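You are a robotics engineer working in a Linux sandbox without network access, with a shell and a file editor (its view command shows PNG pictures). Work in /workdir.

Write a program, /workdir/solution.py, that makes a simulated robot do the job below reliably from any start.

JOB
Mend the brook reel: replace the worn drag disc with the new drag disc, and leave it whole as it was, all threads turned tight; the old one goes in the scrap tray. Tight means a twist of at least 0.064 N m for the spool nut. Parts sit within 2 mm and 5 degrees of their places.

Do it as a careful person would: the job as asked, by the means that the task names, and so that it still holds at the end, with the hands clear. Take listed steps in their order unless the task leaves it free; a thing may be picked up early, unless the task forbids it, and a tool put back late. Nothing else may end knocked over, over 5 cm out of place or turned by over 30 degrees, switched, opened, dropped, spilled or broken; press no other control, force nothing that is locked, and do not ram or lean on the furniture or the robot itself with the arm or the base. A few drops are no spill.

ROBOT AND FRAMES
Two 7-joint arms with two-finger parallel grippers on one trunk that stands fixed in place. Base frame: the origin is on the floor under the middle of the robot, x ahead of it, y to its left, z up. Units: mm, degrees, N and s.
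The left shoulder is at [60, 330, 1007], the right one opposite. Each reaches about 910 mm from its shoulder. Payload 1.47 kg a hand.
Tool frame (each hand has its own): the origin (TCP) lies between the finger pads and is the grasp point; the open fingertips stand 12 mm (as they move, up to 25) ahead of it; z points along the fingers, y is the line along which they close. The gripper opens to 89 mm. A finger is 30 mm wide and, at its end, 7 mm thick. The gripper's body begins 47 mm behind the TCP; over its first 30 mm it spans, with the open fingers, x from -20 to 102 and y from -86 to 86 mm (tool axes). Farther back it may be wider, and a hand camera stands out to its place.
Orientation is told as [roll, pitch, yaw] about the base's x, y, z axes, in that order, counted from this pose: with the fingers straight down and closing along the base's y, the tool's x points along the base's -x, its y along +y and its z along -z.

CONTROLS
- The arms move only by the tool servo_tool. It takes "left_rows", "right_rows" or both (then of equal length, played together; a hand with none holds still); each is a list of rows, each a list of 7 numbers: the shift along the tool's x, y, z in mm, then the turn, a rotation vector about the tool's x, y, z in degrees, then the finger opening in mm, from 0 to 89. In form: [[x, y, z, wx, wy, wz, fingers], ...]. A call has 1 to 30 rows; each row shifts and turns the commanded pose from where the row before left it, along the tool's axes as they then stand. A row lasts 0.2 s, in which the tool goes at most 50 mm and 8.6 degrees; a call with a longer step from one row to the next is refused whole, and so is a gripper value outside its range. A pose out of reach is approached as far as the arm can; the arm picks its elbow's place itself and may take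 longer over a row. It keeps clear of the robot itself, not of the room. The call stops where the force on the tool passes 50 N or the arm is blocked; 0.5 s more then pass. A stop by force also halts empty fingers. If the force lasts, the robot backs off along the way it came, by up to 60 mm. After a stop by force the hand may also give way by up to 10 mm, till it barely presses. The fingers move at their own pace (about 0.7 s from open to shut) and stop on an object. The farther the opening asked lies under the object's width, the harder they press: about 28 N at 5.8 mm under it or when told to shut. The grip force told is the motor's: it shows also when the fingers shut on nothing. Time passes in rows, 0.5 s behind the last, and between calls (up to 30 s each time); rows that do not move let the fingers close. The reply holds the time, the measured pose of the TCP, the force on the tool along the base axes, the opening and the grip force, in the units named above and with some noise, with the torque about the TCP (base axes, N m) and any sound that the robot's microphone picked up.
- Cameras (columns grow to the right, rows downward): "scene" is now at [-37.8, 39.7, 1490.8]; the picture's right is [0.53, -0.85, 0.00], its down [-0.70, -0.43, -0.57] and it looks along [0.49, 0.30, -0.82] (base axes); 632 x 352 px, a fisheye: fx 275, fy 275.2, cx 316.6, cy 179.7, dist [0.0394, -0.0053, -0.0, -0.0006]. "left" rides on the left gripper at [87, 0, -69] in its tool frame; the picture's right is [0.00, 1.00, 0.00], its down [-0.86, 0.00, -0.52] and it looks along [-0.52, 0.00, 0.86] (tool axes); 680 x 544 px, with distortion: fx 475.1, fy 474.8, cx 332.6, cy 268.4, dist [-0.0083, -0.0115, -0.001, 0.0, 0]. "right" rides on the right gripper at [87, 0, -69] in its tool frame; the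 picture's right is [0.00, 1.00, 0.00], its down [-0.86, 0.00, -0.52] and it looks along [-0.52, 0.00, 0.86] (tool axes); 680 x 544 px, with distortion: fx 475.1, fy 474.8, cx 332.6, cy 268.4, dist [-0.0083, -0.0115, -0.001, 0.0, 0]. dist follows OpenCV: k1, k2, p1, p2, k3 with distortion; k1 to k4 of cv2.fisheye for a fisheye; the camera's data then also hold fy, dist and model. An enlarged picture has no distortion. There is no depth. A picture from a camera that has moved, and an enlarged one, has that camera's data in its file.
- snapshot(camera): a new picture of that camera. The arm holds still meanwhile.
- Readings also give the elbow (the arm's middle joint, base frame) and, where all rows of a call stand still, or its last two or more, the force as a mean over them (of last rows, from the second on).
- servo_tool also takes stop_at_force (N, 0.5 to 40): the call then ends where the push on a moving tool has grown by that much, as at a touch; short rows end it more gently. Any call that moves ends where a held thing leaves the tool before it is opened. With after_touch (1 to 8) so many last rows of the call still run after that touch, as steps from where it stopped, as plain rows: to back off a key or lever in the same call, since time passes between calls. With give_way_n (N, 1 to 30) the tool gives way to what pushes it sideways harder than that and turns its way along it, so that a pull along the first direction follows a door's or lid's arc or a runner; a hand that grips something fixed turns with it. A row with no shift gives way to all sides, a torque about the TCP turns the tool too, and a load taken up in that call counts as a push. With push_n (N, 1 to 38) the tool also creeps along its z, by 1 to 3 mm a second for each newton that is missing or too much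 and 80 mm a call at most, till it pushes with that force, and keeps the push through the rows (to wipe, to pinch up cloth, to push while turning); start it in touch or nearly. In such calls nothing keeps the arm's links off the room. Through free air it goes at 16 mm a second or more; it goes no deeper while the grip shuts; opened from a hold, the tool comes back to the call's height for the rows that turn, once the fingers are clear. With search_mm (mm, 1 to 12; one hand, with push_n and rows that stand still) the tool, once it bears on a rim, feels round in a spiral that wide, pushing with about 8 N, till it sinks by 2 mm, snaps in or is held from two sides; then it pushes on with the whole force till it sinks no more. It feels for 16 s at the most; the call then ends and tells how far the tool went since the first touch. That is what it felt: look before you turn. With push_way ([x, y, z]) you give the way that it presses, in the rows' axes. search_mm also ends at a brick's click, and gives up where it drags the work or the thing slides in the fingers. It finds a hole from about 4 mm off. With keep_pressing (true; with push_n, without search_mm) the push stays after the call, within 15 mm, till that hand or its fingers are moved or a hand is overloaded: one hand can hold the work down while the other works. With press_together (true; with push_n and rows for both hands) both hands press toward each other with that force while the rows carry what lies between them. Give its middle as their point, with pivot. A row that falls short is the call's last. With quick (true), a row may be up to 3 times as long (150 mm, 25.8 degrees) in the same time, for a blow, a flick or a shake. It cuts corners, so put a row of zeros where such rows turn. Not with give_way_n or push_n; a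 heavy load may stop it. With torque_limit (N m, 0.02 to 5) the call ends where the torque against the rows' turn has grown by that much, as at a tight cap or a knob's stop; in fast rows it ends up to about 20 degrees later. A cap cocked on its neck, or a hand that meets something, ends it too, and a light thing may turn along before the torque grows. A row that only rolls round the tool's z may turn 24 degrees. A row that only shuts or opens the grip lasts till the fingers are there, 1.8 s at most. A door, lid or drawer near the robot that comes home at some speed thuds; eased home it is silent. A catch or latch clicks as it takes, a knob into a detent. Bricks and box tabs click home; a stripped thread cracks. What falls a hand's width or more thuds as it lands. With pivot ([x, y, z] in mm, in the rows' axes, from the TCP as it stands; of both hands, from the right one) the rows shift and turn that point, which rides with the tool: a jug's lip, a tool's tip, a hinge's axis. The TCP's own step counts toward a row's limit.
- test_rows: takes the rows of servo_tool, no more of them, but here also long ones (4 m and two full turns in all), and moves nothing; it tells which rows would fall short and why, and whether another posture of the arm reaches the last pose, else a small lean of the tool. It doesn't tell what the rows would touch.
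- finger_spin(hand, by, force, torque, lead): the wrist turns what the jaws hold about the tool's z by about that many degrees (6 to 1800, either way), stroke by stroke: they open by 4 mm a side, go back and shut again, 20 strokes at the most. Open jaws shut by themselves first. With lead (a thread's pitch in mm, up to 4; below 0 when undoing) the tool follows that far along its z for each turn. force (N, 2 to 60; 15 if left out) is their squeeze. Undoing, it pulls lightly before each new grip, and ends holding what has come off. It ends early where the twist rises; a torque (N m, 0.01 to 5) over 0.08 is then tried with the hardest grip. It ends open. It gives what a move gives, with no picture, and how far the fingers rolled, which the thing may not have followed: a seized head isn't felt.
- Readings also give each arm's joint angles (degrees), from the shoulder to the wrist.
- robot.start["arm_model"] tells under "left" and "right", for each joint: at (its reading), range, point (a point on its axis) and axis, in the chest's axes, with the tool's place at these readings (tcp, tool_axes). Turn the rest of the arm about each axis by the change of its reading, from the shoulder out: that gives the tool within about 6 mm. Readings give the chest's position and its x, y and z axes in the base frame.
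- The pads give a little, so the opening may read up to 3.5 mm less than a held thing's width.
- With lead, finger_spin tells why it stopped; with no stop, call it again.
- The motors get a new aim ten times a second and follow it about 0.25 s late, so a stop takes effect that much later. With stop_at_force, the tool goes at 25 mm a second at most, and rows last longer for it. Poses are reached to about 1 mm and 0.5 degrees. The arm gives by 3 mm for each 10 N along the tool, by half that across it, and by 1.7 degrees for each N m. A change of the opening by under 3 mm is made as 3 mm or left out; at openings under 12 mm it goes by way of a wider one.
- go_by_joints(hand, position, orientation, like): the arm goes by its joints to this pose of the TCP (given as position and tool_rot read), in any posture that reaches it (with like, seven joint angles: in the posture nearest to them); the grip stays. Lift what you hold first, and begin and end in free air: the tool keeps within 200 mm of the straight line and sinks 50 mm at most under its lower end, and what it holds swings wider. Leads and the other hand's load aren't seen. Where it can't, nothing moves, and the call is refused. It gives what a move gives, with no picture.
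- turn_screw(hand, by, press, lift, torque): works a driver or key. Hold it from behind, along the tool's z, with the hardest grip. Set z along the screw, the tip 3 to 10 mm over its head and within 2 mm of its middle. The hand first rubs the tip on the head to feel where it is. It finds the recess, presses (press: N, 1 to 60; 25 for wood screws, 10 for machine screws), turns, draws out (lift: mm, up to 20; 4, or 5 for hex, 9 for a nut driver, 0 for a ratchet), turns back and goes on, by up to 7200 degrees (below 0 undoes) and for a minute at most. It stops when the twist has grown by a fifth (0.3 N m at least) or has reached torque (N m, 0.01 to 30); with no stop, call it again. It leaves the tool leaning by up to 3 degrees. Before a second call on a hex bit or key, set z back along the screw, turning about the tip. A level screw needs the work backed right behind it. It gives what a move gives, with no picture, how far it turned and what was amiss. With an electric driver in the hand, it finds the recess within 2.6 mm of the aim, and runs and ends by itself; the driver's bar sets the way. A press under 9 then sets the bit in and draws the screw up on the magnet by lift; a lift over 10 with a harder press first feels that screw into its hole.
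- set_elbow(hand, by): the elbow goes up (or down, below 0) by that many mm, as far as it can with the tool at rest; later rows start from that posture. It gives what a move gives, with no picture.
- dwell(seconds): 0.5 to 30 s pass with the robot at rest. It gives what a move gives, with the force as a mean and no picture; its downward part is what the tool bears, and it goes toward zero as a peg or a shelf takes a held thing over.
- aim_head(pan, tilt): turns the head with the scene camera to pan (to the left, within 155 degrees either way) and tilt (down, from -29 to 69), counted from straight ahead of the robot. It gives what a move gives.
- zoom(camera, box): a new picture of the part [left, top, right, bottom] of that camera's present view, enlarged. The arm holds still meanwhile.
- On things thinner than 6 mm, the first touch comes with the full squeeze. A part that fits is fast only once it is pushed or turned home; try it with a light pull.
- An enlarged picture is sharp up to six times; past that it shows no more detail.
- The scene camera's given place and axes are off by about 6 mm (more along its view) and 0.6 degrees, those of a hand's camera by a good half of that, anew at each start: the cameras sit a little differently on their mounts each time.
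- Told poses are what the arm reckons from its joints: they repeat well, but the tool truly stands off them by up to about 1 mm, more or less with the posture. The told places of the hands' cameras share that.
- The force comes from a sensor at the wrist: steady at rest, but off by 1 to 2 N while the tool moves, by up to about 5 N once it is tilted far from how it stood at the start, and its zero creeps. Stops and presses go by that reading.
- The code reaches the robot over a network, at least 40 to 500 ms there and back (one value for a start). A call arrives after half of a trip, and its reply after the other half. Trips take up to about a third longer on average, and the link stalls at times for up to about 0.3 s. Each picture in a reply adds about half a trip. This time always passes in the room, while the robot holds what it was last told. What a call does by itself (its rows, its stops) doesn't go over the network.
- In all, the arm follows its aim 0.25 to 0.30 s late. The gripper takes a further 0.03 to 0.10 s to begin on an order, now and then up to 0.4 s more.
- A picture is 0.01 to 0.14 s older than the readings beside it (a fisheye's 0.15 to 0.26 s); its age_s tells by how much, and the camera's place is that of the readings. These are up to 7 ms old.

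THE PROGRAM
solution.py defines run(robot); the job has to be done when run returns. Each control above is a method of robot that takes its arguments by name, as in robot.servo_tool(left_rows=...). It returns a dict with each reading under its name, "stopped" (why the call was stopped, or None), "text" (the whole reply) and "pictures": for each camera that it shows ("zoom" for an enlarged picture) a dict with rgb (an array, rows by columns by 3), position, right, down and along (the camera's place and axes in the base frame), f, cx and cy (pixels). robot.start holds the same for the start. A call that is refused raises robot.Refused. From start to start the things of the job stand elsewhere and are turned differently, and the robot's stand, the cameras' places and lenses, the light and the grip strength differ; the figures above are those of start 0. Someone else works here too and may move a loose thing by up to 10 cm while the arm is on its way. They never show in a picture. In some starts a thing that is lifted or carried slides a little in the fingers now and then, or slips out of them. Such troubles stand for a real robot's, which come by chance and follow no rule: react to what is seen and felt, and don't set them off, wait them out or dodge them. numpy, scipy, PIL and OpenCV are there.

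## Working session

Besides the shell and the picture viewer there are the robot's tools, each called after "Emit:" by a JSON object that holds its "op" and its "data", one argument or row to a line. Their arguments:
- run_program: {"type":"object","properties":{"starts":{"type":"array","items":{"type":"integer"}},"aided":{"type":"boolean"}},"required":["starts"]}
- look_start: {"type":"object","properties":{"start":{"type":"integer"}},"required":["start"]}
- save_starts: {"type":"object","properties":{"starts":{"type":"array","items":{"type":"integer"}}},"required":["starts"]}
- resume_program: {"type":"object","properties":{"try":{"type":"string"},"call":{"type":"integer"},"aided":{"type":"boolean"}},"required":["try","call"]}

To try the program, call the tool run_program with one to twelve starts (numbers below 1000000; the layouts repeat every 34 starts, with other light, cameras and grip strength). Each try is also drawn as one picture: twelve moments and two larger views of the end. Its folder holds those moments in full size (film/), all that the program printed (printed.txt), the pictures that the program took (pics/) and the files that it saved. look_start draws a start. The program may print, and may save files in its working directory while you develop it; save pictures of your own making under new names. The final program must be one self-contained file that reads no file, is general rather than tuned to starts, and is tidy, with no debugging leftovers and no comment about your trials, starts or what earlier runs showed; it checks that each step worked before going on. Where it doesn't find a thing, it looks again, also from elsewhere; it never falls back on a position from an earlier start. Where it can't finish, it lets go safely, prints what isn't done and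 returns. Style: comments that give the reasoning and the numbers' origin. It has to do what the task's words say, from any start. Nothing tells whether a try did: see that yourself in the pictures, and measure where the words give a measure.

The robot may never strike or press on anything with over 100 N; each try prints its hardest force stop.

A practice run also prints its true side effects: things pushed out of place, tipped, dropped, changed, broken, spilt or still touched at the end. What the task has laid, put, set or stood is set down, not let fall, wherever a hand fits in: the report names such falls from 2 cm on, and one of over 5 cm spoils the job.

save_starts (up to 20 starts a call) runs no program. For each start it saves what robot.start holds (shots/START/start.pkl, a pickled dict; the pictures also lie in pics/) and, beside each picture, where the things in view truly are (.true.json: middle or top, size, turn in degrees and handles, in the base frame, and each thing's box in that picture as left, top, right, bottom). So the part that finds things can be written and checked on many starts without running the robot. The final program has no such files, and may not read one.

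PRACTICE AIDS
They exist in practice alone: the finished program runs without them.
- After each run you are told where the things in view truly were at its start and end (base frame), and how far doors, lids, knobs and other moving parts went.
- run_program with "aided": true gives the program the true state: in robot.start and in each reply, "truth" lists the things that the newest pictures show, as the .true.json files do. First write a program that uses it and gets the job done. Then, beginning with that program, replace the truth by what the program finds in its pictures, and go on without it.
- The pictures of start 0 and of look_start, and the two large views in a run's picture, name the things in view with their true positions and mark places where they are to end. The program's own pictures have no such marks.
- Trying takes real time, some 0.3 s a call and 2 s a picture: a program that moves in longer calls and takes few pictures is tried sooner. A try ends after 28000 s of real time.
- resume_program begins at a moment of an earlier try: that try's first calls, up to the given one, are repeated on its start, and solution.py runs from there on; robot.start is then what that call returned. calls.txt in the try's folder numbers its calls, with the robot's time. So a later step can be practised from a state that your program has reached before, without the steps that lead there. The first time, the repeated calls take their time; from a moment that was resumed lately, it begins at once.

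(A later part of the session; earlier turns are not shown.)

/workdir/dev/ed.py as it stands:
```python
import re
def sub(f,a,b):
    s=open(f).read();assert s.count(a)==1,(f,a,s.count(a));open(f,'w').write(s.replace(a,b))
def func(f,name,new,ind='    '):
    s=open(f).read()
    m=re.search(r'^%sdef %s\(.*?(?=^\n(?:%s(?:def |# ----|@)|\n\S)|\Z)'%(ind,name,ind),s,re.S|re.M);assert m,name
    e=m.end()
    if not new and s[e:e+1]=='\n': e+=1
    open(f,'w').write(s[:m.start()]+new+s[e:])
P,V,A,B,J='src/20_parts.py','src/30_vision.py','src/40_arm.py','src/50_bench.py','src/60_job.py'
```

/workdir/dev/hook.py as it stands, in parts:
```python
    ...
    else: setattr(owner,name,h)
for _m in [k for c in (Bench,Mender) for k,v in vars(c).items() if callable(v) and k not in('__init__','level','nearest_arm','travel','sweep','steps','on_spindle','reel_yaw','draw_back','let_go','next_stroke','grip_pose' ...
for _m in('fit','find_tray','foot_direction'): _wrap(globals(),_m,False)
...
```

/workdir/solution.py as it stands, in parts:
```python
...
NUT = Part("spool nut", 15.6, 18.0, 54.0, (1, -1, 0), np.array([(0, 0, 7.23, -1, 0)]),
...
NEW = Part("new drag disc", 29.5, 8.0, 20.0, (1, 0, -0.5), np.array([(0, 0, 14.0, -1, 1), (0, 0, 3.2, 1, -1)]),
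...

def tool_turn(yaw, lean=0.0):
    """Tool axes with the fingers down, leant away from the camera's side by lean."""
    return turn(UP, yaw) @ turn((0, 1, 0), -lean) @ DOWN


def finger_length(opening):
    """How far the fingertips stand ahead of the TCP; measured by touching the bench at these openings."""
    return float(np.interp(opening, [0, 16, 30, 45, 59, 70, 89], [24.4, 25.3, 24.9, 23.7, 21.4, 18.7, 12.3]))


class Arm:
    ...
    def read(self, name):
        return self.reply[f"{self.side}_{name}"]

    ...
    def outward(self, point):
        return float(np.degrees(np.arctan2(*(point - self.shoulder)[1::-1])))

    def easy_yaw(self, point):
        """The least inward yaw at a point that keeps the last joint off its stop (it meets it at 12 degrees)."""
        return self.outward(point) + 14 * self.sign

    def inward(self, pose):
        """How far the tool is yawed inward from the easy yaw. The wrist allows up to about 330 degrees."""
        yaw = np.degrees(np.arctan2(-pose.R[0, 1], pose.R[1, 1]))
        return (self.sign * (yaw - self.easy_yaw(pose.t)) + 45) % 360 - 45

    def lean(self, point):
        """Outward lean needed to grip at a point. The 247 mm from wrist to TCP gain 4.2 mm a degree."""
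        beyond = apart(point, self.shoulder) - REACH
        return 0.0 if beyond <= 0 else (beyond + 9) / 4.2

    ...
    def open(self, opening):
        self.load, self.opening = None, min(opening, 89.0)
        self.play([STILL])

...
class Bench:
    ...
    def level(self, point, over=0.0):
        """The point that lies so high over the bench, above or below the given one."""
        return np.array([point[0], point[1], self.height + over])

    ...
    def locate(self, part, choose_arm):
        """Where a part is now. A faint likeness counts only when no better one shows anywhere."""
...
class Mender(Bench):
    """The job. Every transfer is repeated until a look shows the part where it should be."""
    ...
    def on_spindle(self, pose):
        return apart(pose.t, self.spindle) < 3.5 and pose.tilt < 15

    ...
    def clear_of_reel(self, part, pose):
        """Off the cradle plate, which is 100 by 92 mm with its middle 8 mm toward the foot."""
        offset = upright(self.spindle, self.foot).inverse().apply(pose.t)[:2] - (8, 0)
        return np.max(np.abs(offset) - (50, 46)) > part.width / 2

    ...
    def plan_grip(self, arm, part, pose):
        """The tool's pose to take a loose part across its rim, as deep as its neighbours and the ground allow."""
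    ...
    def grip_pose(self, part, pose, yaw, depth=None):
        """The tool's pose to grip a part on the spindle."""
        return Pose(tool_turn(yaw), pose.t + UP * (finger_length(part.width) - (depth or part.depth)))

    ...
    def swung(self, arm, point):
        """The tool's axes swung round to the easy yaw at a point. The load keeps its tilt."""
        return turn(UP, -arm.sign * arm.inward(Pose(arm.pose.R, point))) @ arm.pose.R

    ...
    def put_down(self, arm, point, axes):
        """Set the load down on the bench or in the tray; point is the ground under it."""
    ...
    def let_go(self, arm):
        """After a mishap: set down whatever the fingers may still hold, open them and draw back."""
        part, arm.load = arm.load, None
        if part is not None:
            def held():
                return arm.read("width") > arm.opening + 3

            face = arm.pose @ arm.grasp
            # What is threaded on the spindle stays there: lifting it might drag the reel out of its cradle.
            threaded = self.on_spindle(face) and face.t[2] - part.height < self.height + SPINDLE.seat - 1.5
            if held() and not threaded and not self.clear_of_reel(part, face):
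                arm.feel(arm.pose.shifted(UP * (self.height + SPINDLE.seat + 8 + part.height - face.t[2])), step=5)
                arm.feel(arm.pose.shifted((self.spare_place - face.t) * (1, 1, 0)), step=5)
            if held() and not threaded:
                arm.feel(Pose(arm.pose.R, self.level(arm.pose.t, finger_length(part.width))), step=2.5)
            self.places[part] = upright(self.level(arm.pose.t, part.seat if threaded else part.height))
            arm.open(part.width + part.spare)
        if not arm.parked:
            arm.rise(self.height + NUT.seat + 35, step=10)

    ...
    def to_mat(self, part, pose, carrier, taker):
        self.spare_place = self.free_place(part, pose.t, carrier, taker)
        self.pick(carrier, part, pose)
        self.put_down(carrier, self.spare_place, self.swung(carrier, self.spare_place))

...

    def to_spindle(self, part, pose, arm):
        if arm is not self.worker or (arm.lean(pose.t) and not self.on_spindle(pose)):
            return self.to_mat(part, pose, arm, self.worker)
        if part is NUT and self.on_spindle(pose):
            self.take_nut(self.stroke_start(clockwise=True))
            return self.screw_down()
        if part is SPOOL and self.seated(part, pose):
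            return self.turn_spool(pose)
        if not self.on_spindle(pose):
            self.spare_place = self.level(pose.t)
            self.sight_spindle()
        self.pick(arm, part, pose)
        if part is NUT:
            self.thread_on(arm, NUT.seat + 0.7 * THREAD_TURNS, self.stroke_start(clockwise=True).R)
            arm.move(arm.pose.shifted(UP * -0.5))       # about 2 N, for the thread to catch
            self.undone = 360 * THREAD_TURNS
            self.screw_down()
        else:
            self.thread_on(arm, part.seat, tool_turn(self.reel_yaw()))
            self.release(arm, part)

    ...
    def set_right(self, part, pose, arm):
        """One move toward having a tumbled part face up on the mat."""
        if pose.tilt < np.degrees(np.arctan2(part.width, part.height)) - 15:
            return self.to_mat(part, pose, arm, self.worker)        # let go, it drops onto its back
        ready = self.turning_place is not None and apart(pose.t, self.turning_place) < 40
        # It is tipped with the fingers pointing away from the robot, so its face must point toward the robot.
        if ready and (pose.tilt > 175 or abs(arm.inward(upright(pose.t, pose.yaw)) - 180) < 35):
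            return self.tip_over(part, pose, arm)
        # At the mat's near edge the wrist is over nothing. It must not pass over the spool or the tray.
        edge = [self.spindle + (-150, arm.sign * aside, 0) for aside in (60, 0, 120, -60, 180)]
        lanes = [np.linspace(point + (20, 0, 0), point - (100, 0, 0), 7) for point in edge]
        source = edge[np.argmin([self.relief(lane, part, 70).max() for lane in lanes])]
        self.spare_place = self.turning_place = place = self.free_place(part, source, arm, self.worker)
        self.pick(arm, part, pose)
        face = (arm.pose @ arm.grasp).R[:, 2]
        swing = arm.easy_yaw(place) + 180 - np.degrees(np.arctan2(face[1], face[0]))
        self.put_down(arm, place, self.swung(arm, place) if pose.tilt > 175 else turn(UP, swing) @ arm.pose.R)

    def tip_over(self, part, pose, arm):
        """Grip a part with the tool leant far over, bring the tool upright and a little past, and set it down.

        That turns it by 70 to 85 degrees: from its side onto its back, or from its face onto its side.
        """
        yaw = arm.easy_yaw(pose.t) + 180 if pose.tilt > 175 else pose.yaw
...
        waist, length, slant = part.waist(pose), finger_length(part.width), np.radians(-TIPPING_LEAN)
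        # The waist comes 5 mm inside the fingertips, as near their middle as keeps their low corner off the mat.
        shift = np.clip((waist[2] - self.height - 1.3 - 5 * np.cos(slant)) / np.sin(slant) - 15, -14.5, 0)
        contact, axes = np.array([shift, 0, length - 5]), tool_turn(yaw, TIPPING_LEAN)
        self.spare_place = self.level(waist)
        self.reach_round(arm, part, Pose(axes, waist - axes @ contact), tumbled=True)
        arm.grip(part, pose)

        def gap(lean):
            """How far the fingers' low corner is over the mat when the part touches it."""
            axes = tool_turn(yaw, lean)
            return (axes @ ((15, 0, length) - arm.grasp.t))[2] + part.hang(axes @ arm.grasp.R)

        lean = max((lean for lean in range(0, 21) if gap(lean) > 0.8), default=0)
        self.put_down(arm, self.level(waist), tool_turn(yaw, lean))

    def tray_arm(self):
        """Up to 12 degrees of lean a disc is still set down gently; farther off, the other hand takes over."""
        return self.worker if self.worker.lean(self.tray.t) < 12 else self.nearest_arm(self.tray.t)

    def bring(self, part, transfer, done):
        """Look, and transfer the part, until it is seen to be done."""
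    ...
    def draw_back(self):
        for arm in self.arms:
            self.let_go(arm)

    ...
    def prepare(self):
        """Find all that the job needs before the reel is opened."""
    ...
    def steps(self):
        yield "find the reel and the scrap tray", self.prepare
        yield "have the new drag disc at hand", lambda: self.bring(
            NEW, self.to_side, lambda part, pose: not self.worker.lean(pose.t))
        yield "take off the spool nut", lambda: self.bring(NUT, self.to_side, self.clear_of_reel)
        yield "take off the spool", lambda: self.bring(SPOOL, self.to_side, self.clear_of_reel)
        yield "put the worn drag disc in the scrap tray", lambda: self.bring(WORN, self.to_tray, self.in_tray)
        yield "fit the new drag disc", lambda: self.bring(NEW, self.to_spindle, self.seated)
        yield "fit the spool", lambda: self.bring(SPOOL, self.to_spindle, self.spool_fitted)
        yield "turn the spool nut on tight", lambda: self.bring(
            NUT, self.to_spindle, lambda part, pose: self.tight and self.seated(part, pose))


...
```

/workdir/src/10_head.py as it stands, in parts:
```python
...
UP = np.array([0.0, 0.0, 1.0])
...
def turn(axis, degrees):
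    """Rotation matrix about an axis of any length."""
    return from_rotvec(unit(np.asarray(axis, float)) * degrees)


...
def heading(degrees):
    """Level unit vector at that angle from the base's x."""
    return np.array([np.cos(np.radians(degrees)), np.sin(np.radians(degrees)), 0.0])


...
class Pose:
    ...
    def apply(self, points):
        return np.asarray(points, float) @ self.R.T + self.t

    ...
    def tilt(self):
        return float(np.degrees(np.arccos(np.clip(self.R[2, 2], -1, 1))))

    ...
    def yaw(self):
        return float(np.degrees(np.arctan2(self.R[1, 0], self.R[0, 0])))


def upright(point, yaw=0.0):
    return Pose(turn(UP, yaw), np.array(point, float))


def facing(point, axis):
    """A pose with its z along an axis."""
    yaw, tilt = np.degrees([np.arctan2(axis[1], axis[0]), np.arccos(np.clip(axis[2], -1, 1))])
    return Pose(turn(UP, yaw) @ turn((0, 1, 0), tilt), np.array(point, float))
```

```bash
cd /workdir && python3 - <<'E'
exec(open('dev/ed.py').read())
H='src/10_head.py'
sub(H,'''        return float(np.degrees(np.arctan2(self.R[1, 0], self.R[0, 0])))''','''        """Told by the y axis, which stays level when the tool is leant or a part is tilted."""
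        return float(np.degrees(np.arctan2(-self.R[0, 1], self.R[1, 1])))''')
sub(H,'"""A pose with its z along an axis."""','"""A pose with its z along an axis; its yaw is the way that the axis points."""')
sub(A,'''        yaw = np.degrees(np.arctan2(-pose.R[0, 1], pose.R[1, 1]))
        return (self.sign * (yaw - self''','''        return (self.sign * (pose.yaw - self''')
func(J,'swung','')
sub(A,'''    def lean(self, point):''','''    def swung(self, point):
        """The tool's axes when the arm has swung round to a point with the wrist still. A load keeps its tilt."""
        return turn(UP, self.outward(point) - self.outward(self.pose.t)) @ self.pose.R

    def lean(self, point):''')
sub(J,'self.swung(carrier, self.spare_place)','carrier.swung(self.spare_place)')
sub(J,'''        if ready and (pose.tilt > 175 or abs(arm.inward(upright(pose.t, pose.yaw)) - 180) < 35):
            return self.tip_over(part, pose, arm)
''','''        if pose.tilt > 171:
            pose = facing(pose.t, 0.01 * heading(arm.easy_yaw(pose.t) + 180) - UP)
        if ready and abs(arm.inward(pose) - 180) < 35:
            return self.tip_over(part, pose, arm)
''')
sub(J,'''        face = (arm.pose @ arm.grasp).R[:, 2]
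        swing = arm.easy_yaw(place) + 180 - np.degrees(np.arctan2(face[1], face[0]))
        self.put_down(arm, place, self.swung(arm, place) if pose.tilt > 175 else turn(UP, swing) @ arm.pose.R)
''','''        self.put_down(arm, place, turn(UP, arm.easy_yaw(place) + 180 - pose.yaw) @ arm.pose.R)
''')
sub(J,'''        yaw = arm.easy_yaw(pose.t) + 180 if pose.tilt > 175 else pose.yaw
        pose = facing(pose.t, -UP) if pose.tilt > 175 else pose
''','')
s=open(J).read()
i=s.index('    def tip_over');j=s.index('    def tray_arm')
s=s[:i]+s[i:j].replace('tool_turn(yaw,','tool_turn(pose.yaw,')+s[j:]
open(J,'w').write(s)
sub(J,'self.level(arm.pose.t, finger_length(part.width))), step=2.5)','self.level(arm.pose.t, 12)), step=2.5)')
sub(J,'''        if arm is not self.worker or (arm.lean(pose.t) and not self.on_spindle(pose)):
            return self.to_mat(part, pose, arm, self.worker)
''','''        if not self.on_spindle(pose) and not self.lies_ready(part, pose):
            return self.to_mat(part, pose, arm, self.worker)
''')
sub(J,'''    def to_spindle(self''','''    def lies_ready(self, part, pose):
        """Whether the worker can take a part squarely and to the full depth, as fitting it needs."""
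        if self.worker.lean(pose.t) or not self.clear_of_reel(part, pose):
            return False
        return np.linalg.norm(self.plan_grip(self.worker, part, pose).t - self.grip_pose(part, pose, 0).t) < 2

    def to_spindle(self''')
sub(J,'NEW, self.to_side, lambda part, pose: not self.worker.lean(pose.t))','NEW, self.to_side, self.lies_ready)')
E
cat > dev/lab2.py <<'E'

def _lab(robot):
    m=Mender(robot);m.prepare();arm=m.worker
    def flip(part):
        for _ in range(5):
            m.draw_back();pose=m.locate(part,lambda p:arm)
            print(part.name[:9],'at',int(pose.tilt))
            if pose.tilt>160: return
            m.set_right(part,facing(pose.apply((0,0,-part.height)),-pose.R[:,2]+1e-4),arm)
    try:
        m.bring(NEW,m.to_side,m.lies_ready)
        flip(NEW);m.bring(NEW,m.to_side,m.lies_ready);print('new ok')
    except (Mishap,Stuck) as e: print(e);m.draw_back()
    try:
        m.bring(NUT,m.to_side,m.clear_of_reel)
        flip(NUT);m.bring(NUT,m.to_side,m.clear_of_reel);print('nut ok')
    except (Mishap,Stuck) as e: print(e);m.draw_back()
_run=_lab
E
sed -i "s/'tray_arm','overview')/'tray_arm','overview','relief','sightings','spool_turn','clear_of_reel')/" dev/hook.py; ./build.sh dev; cat dev/lab2.py >> solution.py; cat dev/lg.py
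```

```text
1489 solution.py
import sys,re
# usage: lg.py run from to [level]   level 0: steps only, 1: + fits, 2: + calls
f=sys.argv[1];f=f if '/' in f else f'runs/{f}/log.txt'
a,b=int(sys.argv[2]),int(sys.argv[3]);lv=int(sys.argv[4]) if len(sys.argv)>4 else 0
n=0;t=''
for l in open(f):
    l=l.rstrip()
    m=re.match(r'    #(\d+) \w+( t[\d.]+)?',l)
    if m:n=int(m[1]);t=m[2] or t
    if not a<=n<=b:continue
    if m:
        if lv<2:continue
        l=re.sub(r'\.0\b|,|(?<=\[) +','',l.strip());l=re.sub(' +',' ',l).replace('stopped in row','STOP').replace('the force on the tool changed by as much as was asked','force')
        l=re.sub(r'servo |J7 -?\d+','',l)[:190]
    elif 'TRUE' in l:
        l=re.sub(r'scrap tray[^;]*(; |$)','',l.strip()) if 'tray' not in sys.argv else l.strip()
        l=l.replace('drag disc ','').replace('reel ','').replace('spool nut','nut')
        if len(l)<8 or lv<2:continue
    elif l.startswith('< fit'):
        if lv<1:continue
    elif re.match(r'> (study|clear_of|seated|locate |release|grip_yaw|carry|reach_round|twist|sight_spool|in_tray|to_side|free_place|locate_tray)|< (locate |carry|sight_spool|find_tray|pick)',l):continue
    else:l=f'{n}{t} '+l[:150]
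    print(l)
```

Emit:
{"op": "run_program", "data": {
  "starts": [0,6],
  "aided": true
}}

```text
start 0: the program ran to its end; ended at 424 s after 268 calls; force stops 0; side effects: none; picture: runs/021_start0/film.png
truly, at the start (base frame, mm): new drag disc middle [662.0, -185.0, 734.0], turned 69.0 degrees; reel spool middle [710.0, -55.0, 759.0], turned -130.0 degrees; spool nut middle [710.0, -55.0, 775.0], turned -90.0 degrees; scrap tray top [649.0, 141.0, 734.0], turned -73.0 degrees; paste tub middle [610.0, 340.0, 746.0], turned -78.0 degrees; scrap tray middle [649.0, 141.0, 741.0], turned -73.0 degrees; exhaust header middle [616.0, -405.0, 745.0], turned -80.0 degrees; leader packet middle [700.0, 334.0, 744.0], turned -98.0 degrees
truly, at the end (base frame, mm): new drag disc middle [616.0, -206.0, 734.0], turned 60.0 degrees; reel spool middle [709.0, -56.0, 759.0], turned -129.0 degrees; spool nut middle [614.0, -111.0, 739.0], turned 100.0 degrees; scrap tray top [649.0, 141.0, 734.0], turned -73.0 degrees; reel frame middle [716.0, -56.0, 754.0], turned -90.0 degrees; scrap tray middle [649.0, 141.0, 741.0], turned -73.0 degrees; brook reel leaflet middle [882.0, -2.0, 863.0], turned -90.0 degrees; paste tub middle [610.0, 340.0, 746.0], turned -78.0 degrees; roll cage middle [700.0, -390.0, 753.0], turned -85.0 degrees; exhaust header middle [616.0, -405.0, 745.0], turned -80.0 degrees; leader packet middle [700.0, 334.0, 744.0], turned -98.0 degrees; brown carton back bottom flap middle [604.0, 540.0, 741.0], turned to 0.0 degrees (shut 90.0, open 0.0); parachute pack middle [795.0, -390.0, 739.0], turned -75.0 degrees; brown carton back wall middle [685.0, 540.0, 741.0], turned to 178.0 degrees (shut 90.0, open 0.0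); wind deflector middle [615.0, -484.0, 739.0], turned -104.0 degrees; racing seat middle [700.0, -475.0, 747.0], turned -100.0 degrees
truly, parts that move: brown carton right bottom flap turns from 90 (shut) to 0 (open) degrees: -0 at the start, -0 to -0 on the way, -0 at the end; brown carton back bottom flap turns from 90 (shut) to 0 (open) degrees: 0 at the start, 0 to 0 on the way, 0 at the end; brown carton right wall turns from 90 (shut) to 0 (open) degrees: 2 at the start, 2 to 2 on the way, 2 at the end; brown carton back wall turns from 90 (shut) to 0 (open) degrees: 178 at the start, 178 to 178 on the way, 178 at the end
new drag  at 0
the new drag disc is not in the fingers
spool nut at 0
spool nut at 0
spool nut at 90
spool nut at 179
nut ok
real s 696 cpu 27

start 6: the program ran to its end; ended at 500 s after 292 calls; force stops 0; side effects: none; picture: runs/021_start6/film.png
truly, at the start (base frame, mm): new drag disc middle [609.0, -102.0, 734.0], turned 81.0 degrees; reel spool middle [710.0, 95.0, 759.0], turned -130.0 degrees; spool nut middle [710.0, 95.0, 775.0], turned -90.0 degrees; scrap tray top [623.0, 294.0, 734.0], turned -121.0 degrees; exhaust header middle [616.0, -255.0, 745.0], turned -80.0 degrees; scrap tray middle [623.0, 294.0, 741.0], turned -121.0 degrees; wind deflector middle [615.0, -334.0, 739.0], turned -104.0 degrees; roll cage middle [700.0, -240.0, 753.0], turned -85.0 degrees; racing seat middle [700.0, -325.0, 747.0], turned -100.0 degrees
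truly, at the end (base frame, mm): new drag disc middle [699.0, -114.0, 734.0], turned 86.0 degrees; reel spool middle [710.0, 96.0, 759.0], turned -128.0 degrees; spool nut middle [617.0, 156.0, 739.0], turned 63.0 degrees; scrap tray top [623.0, 294.0, 734.0], turned -121.0 degrees; scrap tray middle [623.0, 294.0, 741.0], turned -121.0 degrees; reel frame middle [717.0, 96.0, 754.0], turned -91.0 degrees; brook reel leaflet middle [904.0, 150.0, 863.0], turned -91.0 degrees; wind deflector middle [615.0, -334.0, 739.0], turned -104.0 degrees; exhaust header middle [616.0, -255.0, 745.0], turned -80.0 degrees; small wing middle [608.0, -420.0, 738.0], turned -95.0 degrees; paste tub middle [610.0, 490.0, 746.0], turned -78.0 degrees; leader packet middle [700.0, 484.0, 744.0], turned -98.0 degrees; racing seat middle [700.0, -325.0, 747.0], turned -100.0 degrees; roll cage middle [700.0, -240.0, 753.0], turned -85.0 degrees; fuel tank middle [700.0, -410.0, 737.0], turned -82.0 degrees; nymph case middle [800.0, 488.0, 743.0], turned -84.0 degrees
truly, parts that move: brown carton right bottom flap turns from 90 (shut) to 0 (open) degrees: -0 at the start, -0 to -0 on the way, -0 at the end
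new drag  at 0
the new drag disc is not in the fingers
spool nut at 0
spool nut at 0
spool nut at 90
spool nut at 179
nut ok
real s 784 cpu 32
```

```bash
cd /workdir; wc -l src/*.py; cat src/10_head.py src/20_parts.py; cat dev/lab2.py
```

```text
   86 src/10_head.py
   61 src/20_parts.py
  280 src/30_vision.py
  112 src/35_tumbled.py
  184 src/40_arm.py
  253 src/50_bench.py
  452 src/60_job.py
 1428 total
"""Mend the brook reel: change its drag disc and leave the reel whole and tight."""
from dataclasses import dataclass
from itertools import product

import cv2
import numpy as np
from scipy import fft
from scipy.ndimage import gaussian_filter1d, maximum_filter
from scipy.optimize import least_squares
from scipy.spatial.transform import Rotation

UP = np.array([0.0, 0.0, 1.0])


def unit(vectors):
    return vectors / np.linalg.norm(vectors, axis=-1, keepdims=True)


def turn(axis, degrees):
    """Rotation matrix about an axis of any length."""
    return from_rotvec(unit(np.asarray(axis, float)) * degrees)


def from_rotvec(degrees):
    return Rotation.from_rotvec(degrees, degrees=True).as_matrix()


def to_rotvec(matrix):
    return Rotation.from_matrix(matrix).as_rotvec(degrees=True)


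def wrap(degrees):
    return (degrees + 180.0) % 360.0 - 180.0


def heading(degrees):
    """Level unit vector at that angle from the base's x."""
    return np.array([np.cos(np.radians(degrees)), np.sin(np.radians(degrees)), 0.0])


def apart(a, b):
    """Distance of two points seen from above."""
    return float(np.hypot(a[0] - b[0], a[1] - b[1]))


@dataclass
class Pose:
    """A rigid frame. A part's frame lies in the middle of its top face, with z out of that face."""
    R: np.ndarray
    t: np.ndarray

    def __matmul__(self, other):
        return Pose(self.R @ other.R, self.R @ other.t + self.t)

    def inverse(self):
        return Pose(self.R.T, -self.R.T @ self.t)

    def apply(self, points):
        return np.asarray(points, float) @ self.R.T + self.t

    def shifted(self, by):
        return Pose(self.R, self.t + by)

    def spun(self, degrees):
        return Pose(self.R @ turn(UP, degrees), self.t)

    @property
    def tilt(self):
        return float(np.degrees(np.arccos(np.clip(self.R[2, 2], -1, 1))))

    @property
    def yaw(self):
        """Told by the y axis, which stays level when the tool is leant or a part is tilted."""
        return float(np.degrees(np.arctan2(-self.R[0, 1], self.R[1, 1])))


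def upright(point, yaw=0.0):
    return Pose(turn(UP, yaw), np.array(point, float))


def facing(point, axis):
    """A pose with its z along an axis; its yaw is the way that the axis points."""
    yaw, tilt = np.degrees([np.arctan2(axis[1], axis[0]), np.arccos(np.clip(axis[2], -1, 1))])
    return Pose(turn(UP, yaw) @ turn((0, 1, 0), tilt), np.array(point, float))




# Sizes are in mm. Widths are what the fingers read on the parts; circles and heights are measured
# in enlarged pictures of this make of reel. No position is given here: all are found by looking.
@dataclass(eq=False)
class Part:
    name: str
    width: float        # across the rim that the fingers take
    height: float       # from its back to its face
    seat: float         # height of its face over the bench when it sits in the reel
    tone: tuple         # weights of R, G and B that set its face off from what is around
    rings: np.ndarray   # circles on its face: x, y, radius, sign of the tone's step outward, wall
    warmth: tuple = (0.0, np.inf)   # range of its face's red over its blue, with room for colour casts
    rim: float = 0.0    # how far that rim reaches down from the face
    circles: tuple = ()     # its outline as a drum: depth under the face, radius, 1 for a rim or 0 for a hole
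    depth: float = 0.0  # how far the fingertips go down its side
    spare: float = 0.0  # how much wider than it the fingers open
    knob: float = 0.0   # how far a knob stands out of its face

    def waist(self, pose):
        """The middle of the rim that the fingers take."""
        return pose.apply((0, 0, -self.rim / 2))

    def hang(self, axes):
        """How far its lowest point lies under the middle of its face, when it is turned to these axes."""
        up = axes[2, 2]
        return max(self.width / 2 * np.hypot(*axes[:2, 2]) + self.height * max(up, 0), -self.knob * up)


def dots(count, first, orbit, radius):
    """Dark dots printed round the spool's face; the knob stands in the place of dot 0."""
    return [(*(orbit * heading(k * 360 / count)[:2]), radius, 1, 0) for k in range(first, count)]


# A wall (+1 a rim, -1 a hole) has nearly its face's colour, so only edges that hide it are used.
# The nut is taken by its upper half, so that the fingertips pass over the spool's knob (top at 48).
NUT = Part("spool nut", 15.6, 18.0, 54.0, (1, -1, 0), np.array([(0, 0, 7.23, -1, 0)]),
           rim=18.0, circles=((0, 7.5, 1), (18, 7.5, 1)), depth=9.5, spare=9.0)
# The spool is held by its 6 mm flange with 10 mm to spare, still 5 mm over the cradle's lugs.
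SPOOL = Part("spool", 59.5, 25.0, 36.0, (1, 0, 0), np.array(dots(12, 1, 23.4, 3.12) + dots(10, 0, 14.45, 2.34)),
             warmth=(1.35, np.inf), rim=6.0, 
             circles=((0, 28.5, 1), (0, 3.2, 0), (6, 29.5, 1), (25, 25, 1), (25, 15.5, 0)), depth=16.0, spare=12.0, knob=12.0)
DISC = ((0, 14.1, 1), (0, 3.2, 0), (8, 14.7, 1), (8, 3.2, 0))     # a lining on a steel back
# Between the frame's pillars the fingers have room to open 4 mm a side round a disc.
NEW = Part("new drag disc", 29.5, 8.0, 20.0, (1, 0, -0.5), np.array([(0, 0, 14.0, -1, 1), (0, 0, 3.2, 1, -1)]),
           warmth=(1.35, 2.8), rim=8.0, circles=DISC, depth=6.7, spare=8.0)
WORN = Part("worn drag disc", 29.5, 8.0, 20.0, (0.4, 0.6, 0), np.array([(0, 0, 14.0, 1, 1)]),
            warmth=(0.6, 1.35), rim=8.0, circles=DISC, depth=6.7, spare=8.0)
SPINDLE = Part("spindle", 4.0, 31.0, 43.0, (0.2, 0.3, 0.5), np.array([(0, 0, 1.0, -1, 0)]))   # its bright tip
KNOB = (23.4, 0.0, SPOOL.knob)      # the top of the spool's knob, from the middle of its face
# The frame in its cradle as round posts: x (toward the foot), y, radius, top. In turn: plate, base,
# spindle, three pillars, the foot with its two blocks, and three lugs.
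FRAME_POSTS = np.array(
    [(8, 0, 50, 5), (0, 0, 31, 12), (0, 0, 3, 43), (32, 0, 6, 29), (-21.5, 18, 4, 29), (-21.5, -18, 4, 29)]
    + [(43, y, 4, 27) for y in range(-30, 31, 6)] + [(34, y, 5, 22) for y in (-11, 11)]
    + [(*at, 3, 15) for run in (-7, 0, 7) for at in ((run, 33), (run, -33), (-33, run))], float)
THREAD_TURNS = 6.0      # 4.2 mm of thread at the 0.7 mm pitch of an M4
TIGHT = 0.064           # N m, from the job
TRAY_SIZE, TRAY_HEIGHT, TRAY_WALL = (100.0, 80.0), 22.0, 4.0
TRAY_POSTS = np.array([(0, 0, 45, TRAY_WALL)] + [(x, y, 5, TRAY_HEIGHT) for x in range(-48, 49, 8)
                                                 for y in range(-40, 41, 8) if abs(x) == 48 or abs(y) == 40], float)

def _lab(robot):
    m=Mender(robot);m.prepare();arm=m.worker
    def flip(part):
        for _ in range(5):
            m.draw_back();pose=m.locate(part,lambda p:arm)
            print(part.name[:9],'at',int(pose.tilt))
            if pose.tilt>160: return
            m.set_right(part,facing(pose.apply((0,0,-part.height)),-pose.R[:,2]+1e-4),arm)
    try:
        m.bring(NEW,m.to_side,m.lies_ready)
        flip(NEW);m.bring(NEW,m.to_side,m.lies_ready);print('new ok')
    except (Mishap,Stuck) as e: print(e);m.draw_back()
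    try:
        m.bring(NUT,m.to_side,m.clear_of_reel)
        flip(NUT);m.bring(NUT,m.to_side,m.clear_of_reel);print('nut ok')
    except (Mishap,Stuck) as e: print(e);m.draw_back()
_run=_lab
```

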